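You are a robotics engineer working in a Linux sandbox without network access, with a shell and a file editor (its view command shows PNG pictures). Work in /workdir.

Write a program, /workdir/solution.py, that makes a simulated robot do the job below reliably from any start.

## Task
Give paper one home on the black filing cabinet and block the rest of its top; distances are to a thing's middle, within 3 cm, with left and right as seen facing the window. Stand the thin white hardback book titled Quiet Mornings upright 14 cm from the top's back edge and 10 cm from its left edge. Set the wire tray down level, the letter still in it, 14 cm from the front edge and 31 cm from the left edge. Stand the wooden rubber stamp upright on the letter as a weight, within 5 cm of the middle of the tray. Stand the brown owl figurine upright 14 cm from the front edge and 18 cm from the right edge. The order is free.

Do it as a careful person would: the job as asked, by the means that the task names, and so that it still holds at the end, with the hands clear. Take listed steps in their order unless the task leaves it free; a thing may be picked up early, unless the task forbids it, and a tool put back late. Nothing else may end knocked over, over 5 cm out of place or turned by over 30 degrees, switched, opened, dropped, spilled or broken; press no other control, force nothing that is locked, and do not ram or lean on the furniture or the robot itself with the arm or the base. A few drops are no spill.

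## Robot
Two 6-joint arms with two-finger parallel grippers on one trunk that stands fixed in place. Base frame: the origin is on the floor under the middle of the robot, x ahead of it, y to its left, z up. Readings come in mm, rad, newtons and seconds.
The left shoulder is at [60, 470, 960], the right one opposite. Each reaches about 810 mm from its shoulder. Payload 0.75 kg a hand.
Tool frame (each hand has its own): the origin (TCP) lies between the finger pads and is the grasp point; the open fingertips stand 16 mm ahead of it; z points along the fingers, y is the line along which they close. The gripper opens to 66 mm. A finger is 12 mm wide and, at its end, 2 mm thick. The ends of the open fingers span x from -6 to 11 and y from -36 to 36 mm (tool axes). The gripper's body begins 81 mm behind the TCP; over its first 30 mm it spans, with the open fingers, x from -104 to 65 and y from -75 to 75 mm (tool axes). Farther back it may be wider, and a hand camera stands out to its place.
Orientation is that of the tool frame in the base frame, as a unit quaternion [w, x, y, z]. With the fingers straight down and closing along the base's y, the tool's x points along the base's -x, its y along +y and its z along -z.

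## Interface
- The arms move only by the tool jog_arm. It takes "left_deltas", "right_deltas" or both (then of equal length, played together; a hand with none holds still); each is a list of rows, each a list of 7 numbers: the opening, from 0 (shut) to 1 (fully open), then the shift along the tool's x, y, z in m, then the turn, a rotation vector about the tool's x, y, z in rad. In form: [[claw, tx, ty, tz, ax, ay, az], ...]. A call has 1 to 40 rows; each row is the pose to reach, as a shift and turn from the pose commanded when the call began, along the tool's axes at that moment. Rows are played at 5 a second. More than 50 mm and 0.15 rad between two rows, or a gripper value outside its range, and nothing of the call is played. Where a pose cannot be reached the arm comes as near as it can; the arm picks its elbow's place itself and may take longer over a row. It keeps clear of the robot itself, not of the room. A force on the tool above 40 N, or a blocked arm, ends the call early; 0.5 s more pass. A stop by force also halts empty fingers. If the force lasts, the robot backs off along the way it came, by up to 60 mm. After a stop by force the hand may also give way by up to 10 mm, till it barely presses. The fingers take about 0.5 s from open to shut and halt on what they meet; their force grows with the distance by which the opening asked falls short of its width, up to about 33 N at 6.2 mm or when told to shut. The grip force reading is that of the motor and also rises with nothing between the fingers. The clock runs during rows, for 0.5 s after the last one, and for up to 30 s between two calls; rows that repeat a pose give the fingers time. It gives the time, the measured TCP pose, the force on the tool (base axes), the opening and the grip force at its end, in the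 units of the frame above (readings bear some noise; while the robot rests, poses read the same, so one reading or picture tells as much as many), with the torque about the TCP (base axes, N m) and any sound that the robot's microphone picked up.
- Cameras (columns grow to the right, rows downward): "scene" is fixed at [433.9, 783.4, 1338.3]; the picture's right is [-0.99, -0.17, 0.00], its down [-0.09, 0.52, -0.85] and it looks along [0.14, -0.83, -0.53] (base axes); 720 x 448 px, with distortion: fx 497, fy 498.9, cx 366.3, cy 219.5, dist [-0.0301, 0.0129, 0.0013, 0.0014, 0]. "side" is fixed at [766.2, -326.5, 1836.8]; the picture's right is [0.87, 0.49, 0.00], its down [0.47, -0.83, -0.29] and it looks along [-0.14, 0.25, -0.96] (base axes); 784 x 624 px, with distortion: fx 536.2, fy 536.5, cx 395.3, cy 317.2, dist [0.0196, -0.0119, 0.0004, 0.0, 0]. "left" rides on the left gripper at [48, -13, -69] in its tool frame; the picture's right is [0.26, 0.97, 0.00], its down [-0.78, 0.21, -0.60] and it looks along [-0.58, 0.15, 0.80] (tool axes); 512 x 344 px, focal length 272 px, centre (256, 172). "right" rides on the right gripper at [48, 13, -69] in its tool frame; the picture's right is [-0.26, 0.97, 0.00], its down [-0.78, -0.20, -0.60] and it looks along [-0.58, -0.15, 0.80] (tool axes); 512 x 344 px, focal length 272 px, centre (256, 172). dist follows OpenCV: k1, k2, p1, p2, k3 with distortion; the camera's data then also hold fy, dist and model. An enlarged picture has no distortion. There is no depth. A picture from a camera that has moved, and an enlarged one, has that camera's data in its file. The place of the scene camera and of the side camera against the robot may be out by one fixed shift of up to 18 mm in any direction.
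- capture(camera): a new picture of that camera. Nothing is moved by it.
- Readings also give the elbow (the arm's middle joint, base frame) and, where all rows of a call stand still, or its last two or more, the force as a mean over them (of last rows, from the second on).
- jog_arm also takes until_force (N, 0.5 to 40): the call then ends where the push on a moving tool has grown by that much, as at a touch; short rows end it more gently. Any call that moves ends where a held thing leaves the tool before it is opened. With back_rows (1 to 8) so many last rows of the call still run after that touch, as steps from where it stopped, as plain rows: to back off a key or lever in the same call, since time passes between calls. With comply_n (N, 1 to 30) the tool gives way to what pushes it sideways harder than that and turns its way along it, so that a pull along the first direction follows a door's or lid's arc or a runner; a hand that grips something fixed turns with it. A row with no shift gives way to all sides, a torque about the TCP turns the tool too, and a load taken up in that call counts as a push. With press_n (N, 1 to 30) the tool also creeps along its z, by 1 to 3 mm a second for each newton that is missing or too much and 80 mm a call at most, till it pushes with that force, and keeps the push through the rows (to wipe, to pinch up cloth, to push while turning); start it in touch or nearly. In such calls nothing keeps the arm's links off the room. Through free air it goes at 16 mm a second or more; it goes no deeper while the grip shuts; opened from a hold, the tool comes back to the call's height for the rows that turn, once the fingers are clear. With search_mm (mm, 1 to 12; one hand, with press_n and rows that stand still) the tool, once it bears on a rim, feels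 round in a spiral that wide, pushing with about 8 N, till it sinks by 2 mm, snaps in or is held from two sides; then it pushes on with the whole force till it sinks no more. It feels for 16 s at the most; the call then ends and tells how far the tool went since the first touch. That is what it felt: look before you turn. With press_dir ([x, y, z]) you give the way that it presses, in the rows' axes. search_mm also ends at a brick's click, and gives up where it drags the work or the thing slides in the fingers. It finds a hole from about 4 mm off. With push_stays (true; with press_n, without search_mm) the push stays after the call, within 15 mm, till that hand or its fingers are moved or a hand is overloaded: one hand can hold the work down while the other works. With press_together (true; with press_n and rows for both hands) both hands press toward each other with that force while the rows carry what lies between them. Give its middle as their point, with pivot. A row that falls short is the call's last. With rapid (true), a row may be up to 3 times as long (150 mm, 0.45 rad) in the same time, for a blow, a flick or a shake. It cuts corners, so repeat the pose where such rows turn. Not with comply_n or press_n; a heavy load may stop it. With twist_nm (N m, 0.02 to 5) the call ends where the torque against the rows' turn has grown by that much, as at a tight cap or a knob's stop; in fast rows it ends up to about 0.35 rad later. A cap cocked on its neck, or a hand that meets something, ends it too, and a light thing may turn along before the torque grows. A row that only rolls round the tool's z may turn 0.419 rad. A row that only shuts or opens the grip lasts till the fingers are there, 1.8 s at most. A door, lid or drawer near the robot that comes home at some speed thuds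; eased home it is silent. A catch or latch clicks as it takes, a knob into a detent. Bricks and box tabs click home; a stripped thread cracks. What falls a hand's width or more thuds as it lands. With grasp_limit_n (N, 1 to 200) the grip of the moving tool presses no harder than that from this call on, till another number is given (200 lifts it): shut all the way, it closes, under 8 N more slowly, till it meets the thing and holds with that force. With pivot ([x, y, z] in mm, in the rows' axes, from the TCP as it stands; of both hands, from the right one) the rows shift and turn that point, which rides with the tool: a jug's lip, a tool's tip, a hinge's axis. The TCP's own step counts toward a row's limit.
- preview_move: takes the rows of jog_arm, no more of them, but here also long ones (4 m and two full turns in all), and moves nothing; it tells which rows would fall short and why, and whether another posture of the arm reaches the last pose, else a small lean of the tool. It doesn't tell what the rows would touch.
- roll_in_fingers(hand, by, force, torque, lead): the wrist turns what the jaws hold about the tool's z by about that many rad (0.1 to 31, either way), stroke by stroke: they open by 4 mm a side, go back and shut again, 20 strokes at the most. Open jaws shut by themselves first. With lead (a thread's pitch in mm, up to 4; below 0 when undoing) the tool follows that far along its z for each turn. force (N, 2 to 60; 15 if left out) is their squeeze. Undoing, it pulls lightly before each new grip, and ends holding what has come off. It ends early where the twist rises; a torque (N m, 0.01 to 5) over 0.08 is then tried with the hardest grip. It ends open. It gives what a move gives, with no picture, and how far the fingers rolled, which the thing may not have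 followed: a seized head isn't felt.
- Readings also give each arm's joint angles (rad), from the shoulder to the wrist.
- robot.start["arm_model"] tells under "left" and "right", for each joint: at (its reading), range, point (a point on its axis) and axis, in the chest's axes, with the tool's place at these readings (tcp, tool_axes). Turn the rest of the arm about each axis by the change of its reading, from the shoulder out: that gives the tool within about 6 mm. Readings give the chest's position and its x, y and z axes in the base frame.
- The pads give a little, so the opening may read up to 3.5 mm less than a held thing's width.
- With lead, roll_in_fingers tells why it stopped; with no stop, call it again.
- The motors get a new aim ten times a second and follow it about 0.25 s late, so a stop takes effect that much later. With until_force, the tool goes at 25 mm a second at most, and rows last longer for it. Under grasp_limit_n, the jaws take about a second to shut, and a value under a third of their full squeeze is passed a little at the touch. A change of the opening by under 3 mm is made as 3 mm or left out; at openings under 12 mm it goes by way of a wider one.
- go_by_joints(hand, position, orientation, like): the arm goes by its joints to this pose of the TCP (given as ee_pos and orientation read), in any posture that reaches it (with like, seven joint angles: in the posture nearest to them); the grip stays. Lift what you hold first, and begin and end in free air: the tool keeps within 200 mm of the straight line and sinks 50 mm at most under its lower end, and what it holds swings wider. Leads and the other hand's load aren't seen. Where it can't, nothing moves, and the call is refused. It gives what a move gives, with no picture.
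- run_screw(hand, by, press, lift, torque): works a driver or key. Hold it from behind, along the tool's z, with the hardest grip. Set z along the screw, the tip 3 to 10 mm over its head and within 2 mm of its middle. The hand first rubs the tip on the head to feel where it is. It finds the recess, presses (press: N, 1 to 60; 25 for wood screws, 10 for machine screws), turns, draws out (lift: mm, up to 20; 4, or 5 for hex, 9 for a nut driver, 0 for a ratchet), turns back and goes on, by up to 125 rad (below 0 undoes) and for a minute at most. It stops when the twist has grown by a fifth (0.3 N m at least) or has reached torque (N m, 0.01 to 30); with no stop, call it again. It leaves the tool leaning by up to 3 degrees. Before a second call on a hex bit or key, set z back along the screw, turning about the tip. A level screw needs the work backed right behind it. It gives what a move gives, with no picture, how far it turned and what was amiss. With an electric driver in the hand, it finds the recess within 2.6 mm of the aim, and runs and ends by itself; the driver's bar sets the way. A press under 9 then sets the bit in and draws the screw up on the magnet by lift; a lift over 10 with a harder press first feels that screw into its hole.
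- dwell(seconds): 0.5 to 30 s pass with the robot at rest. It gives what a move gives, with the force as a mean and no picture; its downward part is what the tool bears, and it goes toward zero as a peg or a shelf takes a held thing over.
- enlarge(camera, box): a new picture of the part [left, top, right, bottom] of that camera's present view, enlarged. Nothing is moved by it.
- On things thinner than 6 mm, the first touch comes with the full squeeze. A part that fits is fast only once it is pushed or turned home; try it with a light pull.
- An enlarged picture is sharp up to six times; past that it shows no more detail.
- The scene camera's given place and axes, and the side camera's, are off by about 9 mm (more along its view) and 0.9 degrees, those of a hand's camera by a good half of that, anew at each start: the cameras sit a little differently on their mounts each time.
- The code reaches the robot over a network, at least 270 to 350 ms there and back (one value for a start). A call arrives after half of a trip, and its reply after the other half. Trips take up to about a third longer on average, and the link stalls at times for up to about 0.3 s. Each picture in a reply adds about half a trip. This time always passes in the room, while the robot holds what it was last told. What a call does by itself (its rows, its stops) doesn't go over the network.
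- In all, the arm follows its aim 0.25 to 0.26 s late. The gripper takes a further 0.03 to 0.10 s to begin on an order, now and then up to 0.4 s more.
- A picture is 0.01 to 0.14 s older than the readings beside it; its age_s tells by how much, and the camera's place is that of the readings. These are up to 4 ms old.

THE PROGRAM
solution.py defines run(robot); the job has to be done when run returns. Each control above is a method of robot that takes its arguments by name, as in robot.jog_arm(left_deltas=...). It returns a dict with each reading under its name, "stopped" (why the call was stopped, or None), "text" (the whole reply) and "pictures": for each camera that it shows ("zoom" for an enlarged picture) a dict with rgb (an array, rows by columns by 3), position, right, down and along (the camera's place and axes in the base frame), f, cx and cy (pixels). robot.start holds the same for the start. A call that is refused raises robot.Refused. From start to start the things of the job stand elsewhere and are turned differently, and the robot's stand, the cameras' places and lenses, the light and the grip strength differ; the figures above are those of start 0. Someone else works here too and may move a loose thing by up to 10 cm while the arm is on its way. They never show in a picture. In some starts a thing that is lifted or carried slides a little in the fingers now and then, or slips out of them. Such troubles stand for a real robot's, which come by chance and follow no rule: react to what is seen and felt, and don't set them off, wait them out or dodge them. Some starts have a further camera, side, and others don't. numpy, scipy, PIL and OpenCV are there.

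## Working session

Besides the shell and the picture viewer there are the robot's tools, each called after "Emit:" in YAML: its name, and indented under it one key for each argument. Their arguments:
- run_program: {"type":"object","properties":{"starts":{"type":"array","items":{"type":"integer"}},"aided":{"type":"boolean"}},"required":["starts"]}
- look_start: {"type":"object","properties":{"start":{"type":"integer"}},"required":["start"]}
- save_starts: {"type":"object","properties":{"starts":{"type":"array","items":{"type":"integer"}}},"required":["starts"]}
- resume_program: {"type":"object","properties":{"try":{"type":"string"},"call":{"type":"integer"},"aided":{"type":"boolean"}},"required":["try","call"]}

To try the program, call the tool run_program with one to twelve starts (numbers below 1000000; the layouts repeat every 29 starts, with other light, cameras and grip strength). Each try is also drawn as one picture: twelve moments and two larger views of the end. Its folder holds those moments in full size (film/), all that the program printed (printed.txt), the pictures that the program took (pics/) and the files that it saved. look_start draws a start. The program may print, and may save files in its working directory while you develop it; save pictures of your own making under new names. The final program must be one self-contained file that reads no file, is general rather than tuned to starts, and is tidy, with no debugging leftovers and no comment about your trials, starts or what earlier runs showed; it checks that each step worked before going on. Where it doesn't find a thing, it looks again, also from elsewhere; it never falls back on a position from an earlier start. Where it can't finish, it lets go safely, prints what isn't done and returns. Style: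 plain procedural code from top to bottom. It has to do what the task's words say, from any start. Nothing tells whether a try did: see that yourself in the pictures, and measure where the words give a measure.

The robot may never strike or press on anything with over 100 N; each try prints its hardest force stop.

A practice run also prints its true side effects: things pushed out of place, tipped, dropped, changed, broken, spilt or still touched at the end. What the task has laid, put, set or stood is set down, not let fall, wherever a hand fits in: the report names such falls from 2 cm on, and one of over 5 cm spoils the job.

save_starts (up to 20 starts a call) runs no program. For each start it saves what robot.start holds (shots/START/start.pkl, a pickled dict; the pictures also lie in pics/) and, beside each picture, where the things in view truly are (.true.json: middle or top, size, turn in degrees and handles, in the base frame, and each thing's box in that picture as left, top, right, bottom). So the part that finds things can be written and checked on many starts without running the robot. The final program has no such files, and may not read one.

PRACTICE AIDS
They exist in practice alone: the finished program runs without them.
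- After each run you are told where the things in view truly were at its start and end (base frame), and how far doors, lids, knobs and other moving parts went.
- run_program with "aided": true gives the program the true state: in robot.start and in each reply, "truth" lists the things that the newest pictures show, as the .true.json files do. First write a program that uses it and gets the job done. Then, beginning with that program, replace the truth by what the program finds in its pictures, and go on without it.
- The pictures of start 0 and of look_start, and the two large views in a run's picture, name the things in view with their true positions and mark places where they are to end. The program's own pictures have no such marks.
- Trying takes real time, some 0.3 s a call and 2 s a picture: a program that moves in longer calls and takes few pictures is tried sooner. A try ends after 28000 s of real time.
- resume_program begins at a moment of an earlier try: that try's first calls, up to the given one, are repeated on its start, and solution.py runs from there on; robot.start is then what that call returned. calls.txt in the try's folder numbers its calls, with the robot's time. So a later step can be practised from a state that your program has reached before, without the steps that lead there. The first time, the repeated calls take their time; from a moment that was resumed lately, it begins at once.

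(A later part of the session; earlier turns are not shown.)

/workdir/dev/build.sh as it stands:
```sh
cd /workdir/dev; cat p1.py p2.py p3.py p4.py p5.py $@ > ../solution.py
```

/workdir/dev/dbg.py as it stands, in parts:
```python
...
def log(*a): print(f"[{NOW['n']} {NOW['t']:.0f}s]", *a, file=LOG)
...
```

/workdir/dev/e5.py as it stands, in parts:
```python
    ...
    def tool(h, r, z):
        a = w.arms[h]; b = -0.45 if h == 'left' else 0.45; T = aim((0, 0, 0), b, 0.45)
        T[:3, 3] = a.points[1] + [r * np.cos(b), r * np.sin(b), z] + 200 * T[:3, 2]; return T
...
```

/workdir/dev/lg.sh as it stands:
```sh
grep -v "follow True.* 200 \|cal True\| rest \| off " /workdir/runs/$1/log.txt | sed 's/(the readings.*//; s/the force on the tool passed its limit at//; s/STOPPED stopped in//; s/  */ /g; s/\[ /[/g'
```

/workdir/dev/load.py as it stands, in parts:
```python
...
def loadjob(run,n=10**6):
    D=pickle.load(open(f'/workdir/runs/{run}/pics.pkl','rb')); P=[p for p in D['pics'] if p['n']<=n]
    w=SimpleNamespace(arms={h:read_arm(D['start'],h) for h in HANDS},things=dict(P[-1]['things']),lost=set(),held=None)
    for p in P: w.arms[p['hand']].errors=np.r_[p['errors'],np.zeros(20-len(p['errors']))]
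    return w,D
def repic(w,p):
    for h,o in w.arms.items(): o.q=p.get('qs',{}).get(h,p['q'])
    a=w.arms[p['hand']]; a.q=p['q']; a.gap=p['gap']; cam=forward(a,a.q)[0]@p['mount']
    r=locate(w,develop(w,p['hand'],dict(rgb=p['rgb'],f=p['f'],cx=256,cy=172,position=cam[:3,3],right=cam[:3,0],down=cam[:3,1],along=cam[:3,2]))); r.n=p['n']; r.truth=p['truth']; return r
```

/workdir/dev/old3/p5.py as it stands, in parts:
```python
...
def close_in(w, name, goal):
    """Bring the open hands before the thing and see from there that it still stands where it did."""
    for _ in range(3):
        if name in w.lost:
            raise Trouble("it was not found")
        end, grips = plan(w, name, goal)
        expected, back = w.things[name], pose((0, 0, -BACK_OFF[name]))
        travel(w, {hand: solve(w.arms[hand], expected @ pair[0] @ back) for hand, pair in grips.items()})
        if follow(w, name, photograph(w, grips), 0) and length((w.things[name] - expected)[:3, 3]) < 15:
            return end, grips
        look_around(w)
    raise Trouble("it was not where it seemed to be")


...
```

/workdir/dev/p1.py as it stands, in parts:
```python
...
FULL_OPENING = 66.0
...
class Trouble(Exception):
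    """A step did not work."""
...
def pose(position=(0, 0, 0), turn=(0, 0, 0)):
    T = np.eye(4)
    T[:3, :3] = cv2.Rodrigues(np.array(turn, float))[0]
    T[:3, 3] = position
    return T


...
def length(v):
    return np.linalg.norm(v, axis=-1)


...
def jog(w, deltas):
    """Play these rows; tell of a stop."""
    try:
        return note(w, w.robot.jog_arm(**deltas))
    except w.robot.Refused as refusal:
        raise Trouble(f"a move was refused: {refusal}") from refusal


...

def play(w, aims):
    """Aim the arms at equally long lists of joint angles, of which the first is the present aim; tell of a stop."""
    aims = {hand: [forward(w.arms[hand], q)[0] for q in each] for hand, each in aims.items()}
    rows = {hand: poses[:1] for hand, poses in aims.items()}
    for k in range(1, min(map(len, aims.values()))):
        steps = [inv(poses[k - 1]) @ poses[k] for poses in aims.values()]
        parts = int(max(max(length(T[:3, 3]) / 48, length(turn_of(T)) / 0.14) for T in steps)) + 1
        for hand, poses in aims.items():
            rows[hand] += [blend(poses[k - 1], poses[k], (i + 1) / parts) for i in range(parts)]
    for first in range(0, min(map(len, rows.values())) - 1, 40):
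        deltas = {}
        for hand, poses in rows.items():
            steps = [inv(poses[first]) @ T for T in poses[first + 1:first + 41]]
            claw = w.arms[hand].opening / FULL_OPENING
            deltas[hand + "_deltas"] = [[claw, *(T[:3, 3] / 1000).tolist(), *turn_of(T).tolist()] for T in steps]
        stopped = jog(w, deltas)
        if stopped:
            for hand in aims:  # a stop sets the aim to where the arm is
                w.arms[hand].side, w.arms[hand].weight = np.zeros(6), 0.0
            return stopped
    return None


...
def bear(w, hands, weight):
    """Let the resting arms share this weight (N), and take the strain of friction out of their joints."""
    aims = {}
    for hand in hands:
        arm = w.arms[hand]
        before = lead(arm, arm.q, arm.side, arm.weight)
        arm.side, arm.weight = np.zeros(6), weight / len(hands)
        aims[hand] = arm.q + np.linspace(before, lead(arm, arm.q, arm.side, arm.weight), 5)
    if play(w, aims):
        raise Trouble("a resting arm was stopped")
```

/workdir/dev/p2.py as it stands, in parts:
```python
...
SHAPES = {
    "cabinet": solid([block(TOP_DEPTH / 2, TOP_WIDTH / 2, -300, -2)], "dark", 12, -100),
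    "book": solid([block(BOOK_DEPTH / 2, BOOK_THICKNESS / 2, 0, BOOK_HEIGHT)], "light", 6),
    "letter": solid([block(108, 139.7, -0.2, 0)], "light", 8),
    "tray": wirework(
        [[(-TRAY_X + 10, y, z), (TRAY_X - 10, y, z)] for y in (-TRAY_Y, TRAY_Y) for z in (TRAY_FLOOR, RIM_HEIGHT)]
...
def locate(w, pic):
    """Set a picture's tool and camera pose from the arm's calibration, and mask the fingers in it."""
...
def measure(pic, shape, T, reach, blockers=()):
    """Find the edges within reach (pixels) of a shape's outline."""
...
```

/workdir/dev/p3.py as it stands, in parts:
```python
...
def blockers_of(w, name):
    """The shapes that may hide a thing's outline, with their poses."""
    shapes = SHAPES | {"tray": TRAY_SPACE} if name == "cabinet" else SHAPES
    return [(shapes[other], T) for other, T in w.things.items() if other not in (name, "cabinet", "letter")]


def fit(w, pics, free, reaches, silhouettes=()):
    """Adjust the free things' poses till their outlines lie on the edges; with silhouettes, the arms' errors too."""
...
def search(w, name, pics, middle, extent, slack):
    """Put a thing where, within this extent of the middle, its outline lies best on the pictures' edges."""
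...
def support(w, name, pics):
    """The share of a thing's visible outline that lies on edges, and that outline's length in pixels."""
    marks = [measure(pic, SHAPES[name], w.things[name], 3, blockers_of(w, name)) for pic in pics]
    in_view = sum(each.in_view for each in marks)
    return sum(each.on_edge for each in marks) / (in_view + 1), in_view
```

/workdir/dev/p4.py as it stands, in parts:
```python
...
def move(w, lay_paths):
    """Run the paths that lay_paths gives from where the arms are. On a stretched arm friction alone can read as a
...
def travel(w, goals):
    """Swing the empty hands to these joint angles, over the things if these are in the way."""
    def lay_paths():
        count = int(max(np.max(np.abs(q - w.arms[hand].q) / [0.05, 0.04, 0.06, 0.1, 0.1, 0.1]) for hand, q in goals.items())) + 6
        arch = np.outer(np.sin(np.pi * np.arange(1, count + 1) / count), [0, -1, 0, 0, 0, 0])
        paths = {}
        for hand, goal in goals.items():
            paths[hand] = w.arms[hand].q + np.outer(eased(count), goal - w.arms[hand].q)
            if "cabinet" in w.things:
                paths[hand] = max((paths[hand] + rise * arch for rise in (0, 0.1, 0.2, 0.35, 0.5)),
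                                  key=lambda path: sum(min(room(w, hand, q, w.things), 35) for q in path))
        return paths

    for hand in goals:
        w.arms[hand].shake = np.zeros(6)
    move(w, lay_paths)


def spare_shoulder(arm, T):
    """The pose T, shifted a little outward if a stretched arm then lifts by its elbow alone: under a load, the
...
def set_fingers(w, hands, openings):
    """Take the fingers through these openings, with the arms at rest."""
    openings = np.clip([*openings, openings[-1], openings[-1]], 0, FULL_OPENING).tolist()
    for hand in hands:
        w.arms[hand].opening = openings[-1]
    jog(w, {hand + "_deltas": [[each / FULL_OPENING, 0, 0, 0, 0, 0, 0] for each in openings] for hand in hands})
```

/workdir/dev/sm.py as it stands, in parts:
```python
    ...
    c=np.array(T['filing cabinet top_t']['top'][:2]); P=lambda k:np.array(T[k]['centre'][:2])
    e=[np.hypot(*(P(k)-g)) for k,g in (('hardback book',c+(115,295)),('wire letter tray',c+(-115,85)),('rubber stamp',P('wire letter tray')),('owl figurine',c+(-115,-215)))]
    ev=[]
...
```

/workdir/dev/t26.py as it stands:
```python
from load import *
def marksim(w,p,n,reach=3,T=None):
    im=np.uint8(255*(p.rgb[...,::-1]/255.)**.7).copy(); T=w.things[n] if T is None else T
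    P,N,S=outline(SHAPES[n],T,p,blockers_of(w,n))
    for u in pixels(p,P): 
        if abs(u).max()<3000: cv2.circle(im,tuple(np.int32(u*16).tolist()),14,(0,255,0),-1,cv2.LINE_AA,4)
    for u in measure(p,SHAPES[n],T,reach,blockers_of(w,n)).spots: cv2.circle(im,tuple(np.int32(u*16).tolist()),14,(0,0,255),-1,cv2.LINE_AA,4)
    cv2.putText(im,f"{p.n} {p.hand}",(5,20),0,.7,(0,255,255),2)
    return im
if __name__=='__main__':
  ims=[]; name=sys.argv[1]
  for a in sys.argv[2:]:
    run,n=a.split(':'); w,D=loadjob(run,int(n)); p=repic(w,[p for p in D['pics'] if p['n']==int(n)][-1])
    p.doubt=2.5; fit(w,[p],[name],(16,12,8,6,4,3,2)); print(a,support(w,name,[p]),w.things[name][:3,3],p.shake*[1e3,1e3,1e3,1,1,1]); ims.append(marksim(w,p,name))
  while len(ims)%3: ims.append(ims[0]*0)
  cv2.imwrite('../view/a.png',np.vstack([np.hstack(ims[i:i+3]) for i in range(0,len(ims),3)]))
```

View /workdir/runs/025_start106/film.png

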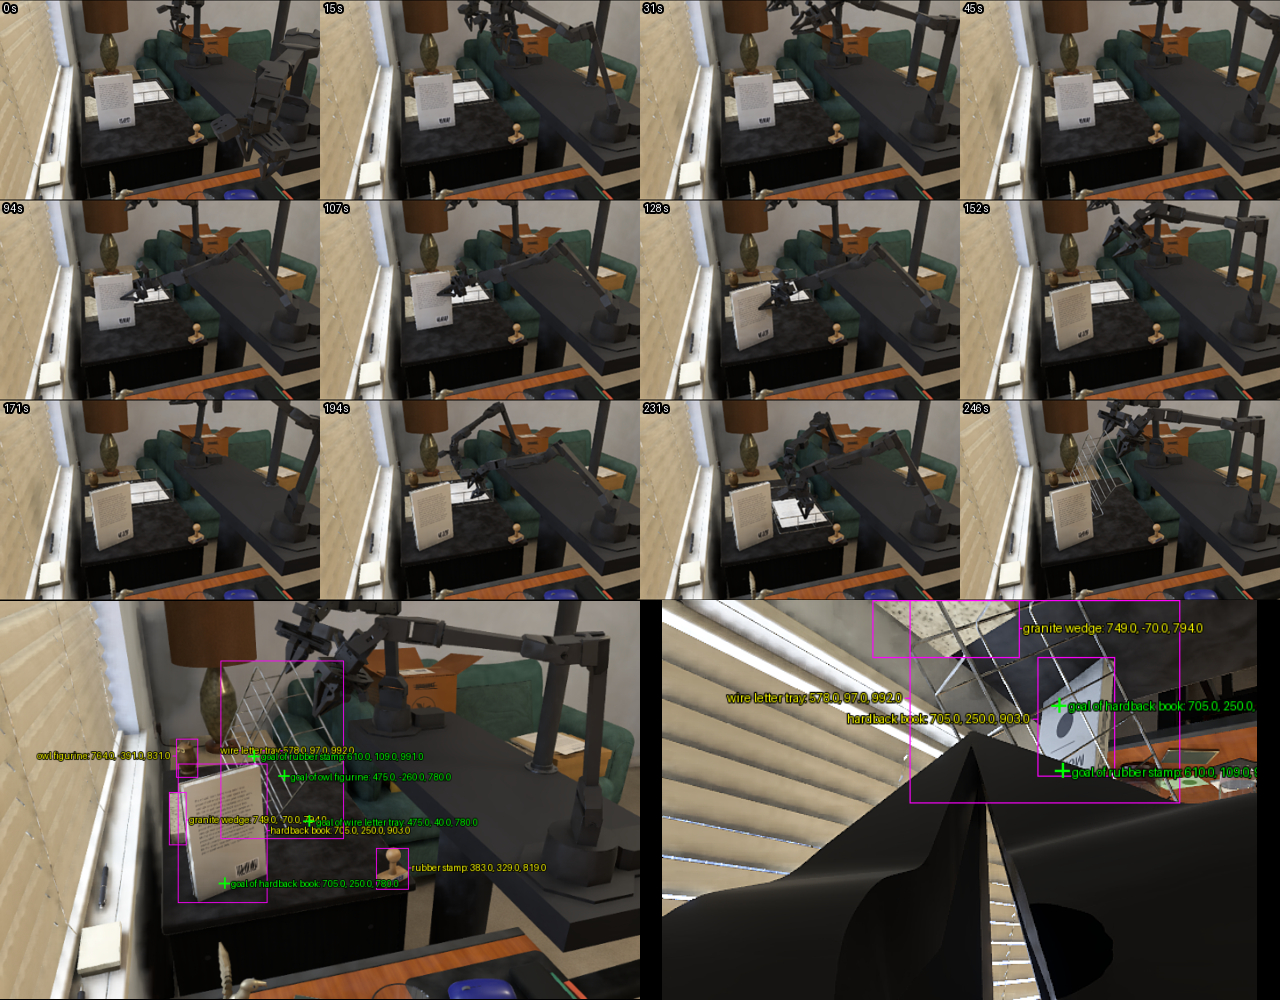

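```bash
cd /workdir/dev; python - <<'E'
def edit(f,*pairs):
    s=open(f).read()
    for a,b in pairs:
        assert s.count(a)==1,a
        s=s.replace(a,b)
    open(f,'w').write(s)
edit('p1.py',('''    if play(w, aims):
        raise Trouble("a resting arm was stopped")
''','''    play(w, aims)
'''))
edit('p4.py',('''    jog(w, {hand + "_deltas": [[each / FULL_OPENING, 0, 0, 0, 0, 0, 0] for each in openings] for hand in hands})
''','''    for _ in range(3):
        if not jog(w, {hand + "_deltas": [[each / FULL_OPENING, 0, 0, 0, 0, 0, 0] for each in openings] for hand in hands}):
            return
    raise Trouble("the fingers were stopped")
'''),('''    for hand in goals:
        w.arms[hand].shake = np.zeros(6)
    move(w, lay_paths)
''','''    for hand in goals:
        if w.arms[hand].gap < FULL_OPENING - 6:
            set_fingers(w, [hand], [FULL_OPENING])
        w.arms[hand].shake = np.zeros(6)
    move(w, lay_paths)
'''))
E
cat > ed.py <<'E'
def edit(f,*pairs):
    s=open(f).read()
    for a,b in pairs:
        assert s.count(a)==1,a
        s=s.replace(a,b)
    open(f,'w').write(s)
def between(f,a,b):
    s=open(f).read(); return s[s.index(a):s.index(b)]
E
sh lg.sh 025_start0 | awk '/plan book/{f=1} f{print} /plan tray/{if(f)exit}' | cut -c1-200
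```

```text
[61 149s] plan book [758.2 249.1 780. ] {'left': [0.98, -0.0, -0.2]}
[64 179s] close True book [735.9 129.2 780. ] -1.0 tilt 0.0 0.94 319 [0.7 0.4 -1.2] @64 [733 129 903] yaw -90.0 z [780 1026] tilt 0
[65 182s] glide [1.3 1. 1.2]
[66 188s] glide [-1.6 0.8 -3.7]
[67 188s] close True book [736. 129.5 780. ] -0.8 tilt 0.0 0.95 266 [0.7 0.4 -1.3] @67 [733 129 903] yaw -90.0 z [780 1026] tilt 0
[70 194s] shut book l [699.8 130.5 948.1] gap 21.8 F [-5 3 -5] @70 [733 129 903] yaw -90.0 z [780 1026] tilt 0
[71 197s] glide [6.7 -3.5 6.4]
[72 197s] close True book [741.7 125. 778.4] -1.1 tilt 0.4 0.95 274 [0.9 0.5 -1.3] @72 [738 124 903] yaw -91.0 z [780 1027] tilt 0
[72 197s] offs [-21.2 0.5 -5.5 -0.1 -0.6 -0.3]
[73 200s] glide [11.9 -5.7 2. ]
[74 200s] close True book [745.8 124.3 779.4] -0.7 tilt 0.3 0.93 279 [0.8 0.5 -1.2] @74 [741 123 903] yaw -90.0 z [780 1026] tilt 0
[75 203s] glide [0.2 -0.1 5.3]
[76 205s] glide [0.4 1.4 6.5]
[77 205s] down book l [712.4 126.1 989.7] gap 21.8 F [14 -10 5] @77 [741 123 903] yaw -90.0 z [780 1026] tilt 1
[80 217s] glide [-1.2 -0.5 -8.6]
[81 219s] PRINT The book: it slid too far in the fingers.
[94 247s] plan book [758.2 249.1 780. ] {'left': [1.0, -0.01, -0.05]}
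[97 278s] close True book [744.3 122.4 780. ] -1.8 tilt 0.0 0.92 321 [0.6 0.5 -0.9] @97 [741 122 903] yaw -90.0 z [780 1026] tilt 0
[98 280s] glide [0.2 -0.5 1.8]
[99 286s] glide [0.1 0.1 -4.8]
[100 286s] close True book [745.8 123.9 780. ] -0.4 tilt 0.0 0.94 277 [0.7 0.7 -1.2] @100 [741 122 903] yaw -90.0 z [780 1026] tilt 0
[103 292s] shut book l [709.4 124.3 946.5] gap 21.8 F [0 1 -7] @103 [741 122 903] yaw -91.0 z [780 1026] tilt 0
[104 295s] glide [5.9 -3.9 7.7]
[105 295s] close True book [752.9 118.4 798.4] -0.2 tilt 0.5 0.89 289 [0.9 0.4 -1.1] @105 [747 116 926] yaw -91.0 z [802 1050] tilt 1
[105 295s] offs [4.9 -0.6 -1.1 1.7 0.6 -0.1]
[105 295s] way book l [715.3 119.6 968.9] gap 21.8 F [-8 5 -3] @105 [747 116 926] yaw -91.0 z [802 1050] tilt 1
[106 298s] glide [5.1 -1.4 -7.2]
[107 298s] close True book [749.8 149.3 784. ] 4.4 tilt 1.3 0.90 282 [0.8 0.5 -1.1] @107 [748 144 910] yaw -86.0 z [786 1035] tilt 1
[107 298s] offs [4.9 -0.6 -1.1 1.7 0.6 -0.1]
[108 302s] glide [7.4 -3.9 5.4]
[109 302s] close True book [755.7 144. 797.2] 4.2 tilt 0.3 0.91 290 [0.7 0.4 -1. ] @109 [751 142 923] yaw -86.0 z [800 1047] tilt 0
[109 302s] offs [4.9 -0.6 -1.1 1.7 0.6 -0.1]
[109 302s] way book l [719.4 141.7 966.6] gap 21.8 F [-11 6 -5] @109 [751 142 923] yaw -86.0 z [800 1047] tilt 0
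[110 305s] glide [5.3 -4.8 -4.4]
[111 305s] close True book [752.5 169.3 790.1] 8.5 tilt 1.3 0.94 253 [0.7 0.7 -1. ] @111 [751 166 914] yaw -82.0 z [789 1038] tilt 1
[111 305s] offs [4.9 -0.6 -1.1 1.7 0.6 -0.1]
[111 305s] way book l [720.2 163. 956.7] gap 21.8 F [4 -3 -6] @111 [751 166 914] yaw -82.0 z [789 1038] tilt 1
[112 309s] glide [5.6 -0.7 1.3]
[113 309s] close True book [758.5 197.8 794.2] 14.0 tilt 0.7 0.91 228 [0.8 0.6 -1.2] @113 [754 194 920] yaw -77.0 z [797 1043] tilt 0
[113 309s] offs [4.9 -0.6 -1.1 1.7 0.6 -0.1]
[113 309s] way book l [723.6 189.2 962.5] gap 21.8 F [-9 7 -6] @113 [754 194 920] yaw -77.0 z [797 1043] tilt 0
[114 313s] glide [3.7 -1.2 -2.8]
[115 313s] close True book [758.7 223.6 789.2] 18.2 tilt 0.8 0.91 216 [0.7 0.6 -1.2] @115 [755 219 915] yaw -73.0 z [791 1039] tilt 1
[115 313s] offs [4.9 -0.6 -1.1 1.7 0.6 -0.1]
[115 313s] way book l [725.1 210.9 958.4] gap 21.8 F [-10 6 0] @115 [755 219 915] yaw -73.0 z [791 1039] tilt 1
[116 316s] glide [0.8 -1.2 -2.2]
[117 316s] close True book [757.8 246.4 790.4] 22.6 tilt 1.6 0.92 206 [0.8 0.6 -1.2] @117 [755 244 916] yaw -68.0 z [792 1040] tilt 1
[117 316s] offs [4.9 -0.6 -1.1 1.7 0.6 -0.1]
[117 316s] way book l [725.7 233.2 959. ] gap 21.8 F [-2 1 -3] @117 [755 244 916] yaw -68.0 z [792 1040] tilt 1
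[118 319s] glide [0.2 2.2 5.8]
[119 321s] glide [0.4 -0.7 -0.8]
[120 323s] glide [0. -0.1 0.5]
[121 325s] glide [0.1 -0.1 6. ]
[122 325s] down book l [726.4 234.5 946.4] gap 21.8 F [-16 8 4] @122 [756 245 903] yaw -68.0 z [780 1026] tilt 0
[125 338s] glide [1. 1.8 -6.6]
[139 367s] plan tray [528. 39.2 780. ] {'left': [0.4, -0.65, -0.64], 'right': [0.0, 0.0, -1.0]}
```

```bash
cd /workdir/dev; grep -H "close True \(owl\|stamp\)" ../runs/02[045]_*/log.txt | sed 's/.*runs\/\([^/]*\)\/log.txt:\[\([0-9]*\) .*close True \([a-z]*\).* \(0\.[0-9][0-9]\) \([0-9]*\) .*/\4 \5 \3 \1:\2/' | sort | head -14
```

```text
0.53 397 owl 024_start70:202
0.53 430 owl 020_start71:243
0.57 508 stamp 025_start108:169
0.57 530 owl 025_start111:201
0.59 376 stamp 025_start0:213
0.61 400 owl 025_start103:173
0.63 444 owl 024_start84:179
0.65 626 stamp 024_start102:169
0.66 495 stamp 020_start35:171
0.66 595 stamp 020_start71:214
0.67 442 owl 020_start61:208
0.68 385 stamp 020_start48:136
0.68 406 owl 024_start71:204
0.68 432 owl 024_start68:164
```

```bash
cd /workdir/dev; cat > t53.py <<'E'
# refit of logged close looks: name RUN:n ... -> view/a.png
from t26 import *
name=sys.argv[1]; ims=[]
for a in sys.argv[2:]:
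    run,n=a.split(':'); n=int(n); w,D=loadjob(run,n)
    pics=[repic(w,p) for p in D['pics'] if n-1<=p['n']<=n]
    own=min(pics,key=lambda p:length(p.tool[:3,3]-w.things[name][:3,3])); own.doubt=2.5
    if w.things[name][2,3]>795: w.held=name
    fit(w,pics,[name],(28,20,16,12,8,6,4,3,2))
    print(a,w.things[name][:3,3],own.truth[{'owl':'owl figurine','stamp':'rubber stamp'}[name]]['centre'],*['%.2f %.0f |'%support(w,name,[p]) for p in sorted(pics,key=lambda p:p is not own)],own.shake[3:])
    ims.append(marksim(w,own,name))
while len(ims)%3: ims.append(ims[0]*0)
im=np.vstack([np.hstack(ims[i:i+3]) for i in range(0,len(ims),3)]); cv2.imwrite('../view/a.png',cv2.resize(im,None,fx=.9,fy=.9,interpolation=cv2.INTER_AREA))
E
python t53.py owl 024_start70:202 020_start71:243 025_start111:201 025_start103:173 024_start84:179 020_start61:208
```

```text
024_start70:202 [ 797.67 -323.55  780.  ] [791.0, -320.0, 831.0] 0.54 337 | 0.88 60 | [2.19 1.22 0.45]
020_start71:243 [ 785.3  -215.19  780.  ] [779.0, -221.0, 831.0] 0.57 356 | 0.70 76 | [ 0.14 -1.3   0.66]
025_start111:201 [ 744.73 -282.28  780.  ] [741.0, -280.0, 831.0] 0.50 455 | 0.97 75 | [-0.46  0.35  5.25]
025_start103:173 [ 796.35 -279.2   780.  ] [801.0, -284.0, 831.0] 0.53 331 | 0.86 69 | [-1.43 -0.09  0.53]
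024_start84:179 [ 804.51 -287.39  780.  ] [801.0, -283.0, 831.0] 0.60 374 | 0.76 71 | [ 2.58 -0.97 -0.3 ]
020_start61:208 [ 789.26 -215.71  780.  ] [783.0, -222.0, 831.0] 0.61 367 | 0.94 75 | [ 2.78 -0.56  1.81]
```

View /workdir/view/a.png

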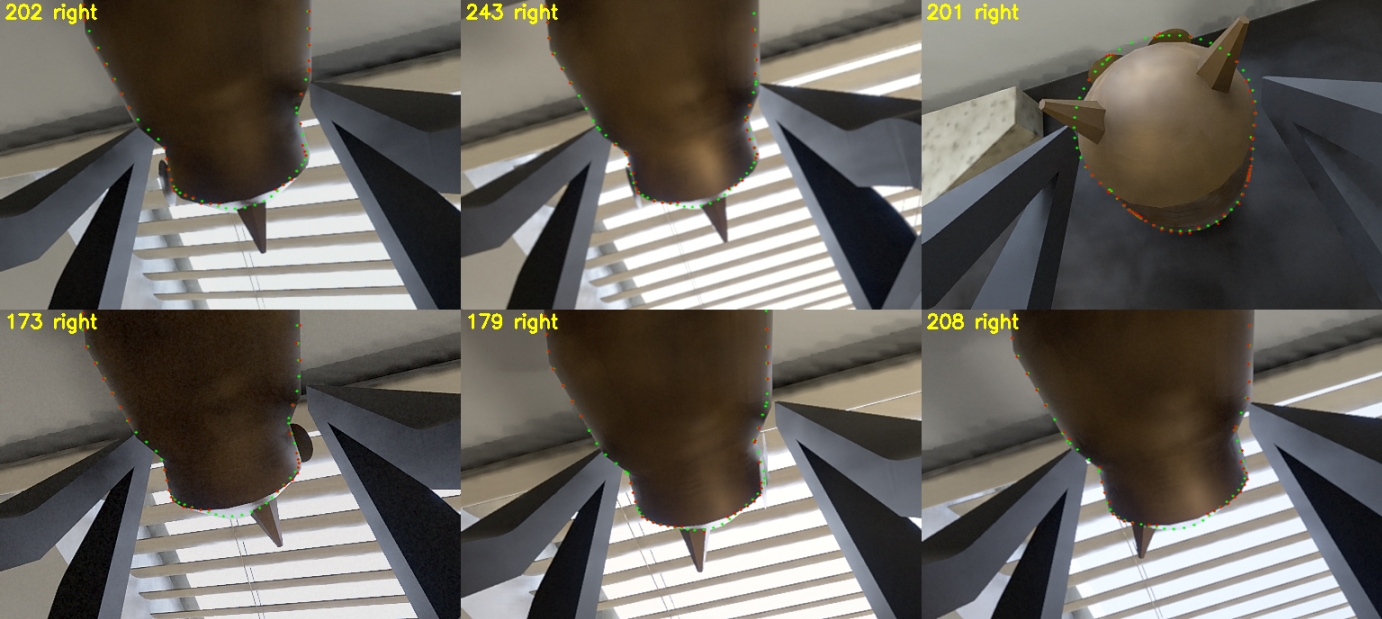

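```bash
cd /workdir/dev; cat > t54.py <<'E'
from t26 import *
import re
def sup2(w,name,pics,mm):
    marks=[measure(p,SHAPES[name],w.things[name],max(3,round(mm*p.f/length((p.camera-w.things[name])[:3,3]+[0,0,-50]))),blockers_of(w,name)) for p in pics]
    v=sum(e.in_view for e in marks); return sum(e.on_edge for e in marks)/(v+1)
R={}
for r in sorted(glob.glob('../runs/02[045]_*')):
    run=r.split('/')[-1]; D=None
    for l in open(r+'/log.txt'):
        m=re.search(r'^\[(\d+) .*close (True|False) (owl|stamp)',l)
        if not m: continue
        n,ok,name=int(m[1]),m[2],m[3]
        if D is None: w,D=loadjob(run,n)
        P=[p for p in D['pics'] if n-1<=p['n']<=n]; w.things=dict(P[-1]['things']); w.held=None
        pics=[repic(w,p) for p in P]; T0=w.things[name]
        own=min(pics,key=lambda p:length(p.tool[:3,3]-T0[:3,3])); own.doubt=2.5
        if T0[2,3]>795: continue
        fit(w,pics,[name],(28,20,16,12,8,6,4,3,2))
        s=[support(w,name,pics)[0],sup2(w,name,pics,2.5),sup2(w,name,pics,4)]
        R.setdefault((name,ok),[]).append(s+[length((w.things[name]-T0)[:3,3])])
        if ok=='True':   # pretend that it was expected 45 mm away
            for p in pics: p.shake[:]=0; locate(w,p)
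            a=n*1.7; w.things[name]=T1=pose((45*np.cos(a),45*np.sin(a),0))@T0
            fit(w,pics,[name],(28,20,16,12,8,6,4,3,2))
            if length((w.things[name]-T1)[:3,3])<18: R.setdefault((name,'decoy'),[]).append([support(w,name,pics)[0],sup2(w,name,pics,2.5),sup2(w,name,pics,4),length((w.things[name]-T1)[:3,3])])
for k,v in R.items(): v=np.array(v); print(k,len(v),'min',v.min(0),'p10',np.percentile(v,10,axis=0),'max',v.max(0))
E
time python t54.py
```

```text
('stamp', 'True') 86 min [0.65 0.73 0.76 0.07] p10 [0.76 0.81 0.88 0.78] max [0.99 0.99 0.99 6.83]
('stamp', 'decoy') 60 min [0.07 0.08 0.11 0.62] p10 [0.12 0.13 0.14 2.48] max [ 0.41  0.44  0.48 17.4 ]
('owl', 'True') 52 min [0.57 0.64 0.67 0.18] p10 [0.66 0.7  0.74 0.52] max [0.95 0.95 0.95 5.14]
('owl', 'decoy') 31 min [0.06 0.06 0.06 0.8 ] p10 [0.07 0.08 0.09 2.62] max [ 0.3   0.35  0.33 17.39]
('owl', 'False') 3 min [0.14 0.15 0.15 8.45] p10 [ 0.16  0.16  0.17 12.13] max [ 0.21  0.22  0.23 55.73]
real	0m40.256s
user	0m39.995s
sys	0m0.408s
```

```bash
cd /workdir/dev; python - <<'E'
from ed import *
edit('p3.py',('''    marks = [measure(pic, SHAPES[name], w.things[name], 3, blockers_of(w, name)) for pic in pics]
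''','''    reaches = [max(3, int(4 * pic.f / length((pic.camera - w.things[name])[:3, 3]))) for pic in pics]
    marks = [measure(pic, SHAPES[name], w.things[name], reach, blockers_of(w, name)) for pic, reach in zip(pics, reaches)]
'''))
E
python t54.py | cut -c1-120; sh build.sh dbg.py
```

```text
('stamp', 'True') 86 min [0.73 0.73 0.76 0.07] p10 [0.84 0.81 0.88 0.78] max [0.99 0.99 0.99 6.83]
('stamp', 'decoy') 60 min [0.1  0.08 0.11 0.62] p10 [0.13 0.13 0.14 2.48] max [ 0.45  0.44  0.48 17.4 ]
('owl', 'True') 52 min [0.69 0.64 0.67 0.18] p10 [0.71 0.7  0.74 0.52] max [0.95 0.95 0.95 5.14]
('owl', 'decoy') 31 min [0.06 0.06 0.06 0.8 ] p10 [0.08 0.08 0.09 2.62] max [ 0.35  0.35  0.33 17.39]
('owl', 'False') 3 min [0.15 0.15 0.15 8.45] p10 [ 0.16  0.16  0.17 12.13] max [ 0.22  0.22  0.23 55.73]
```

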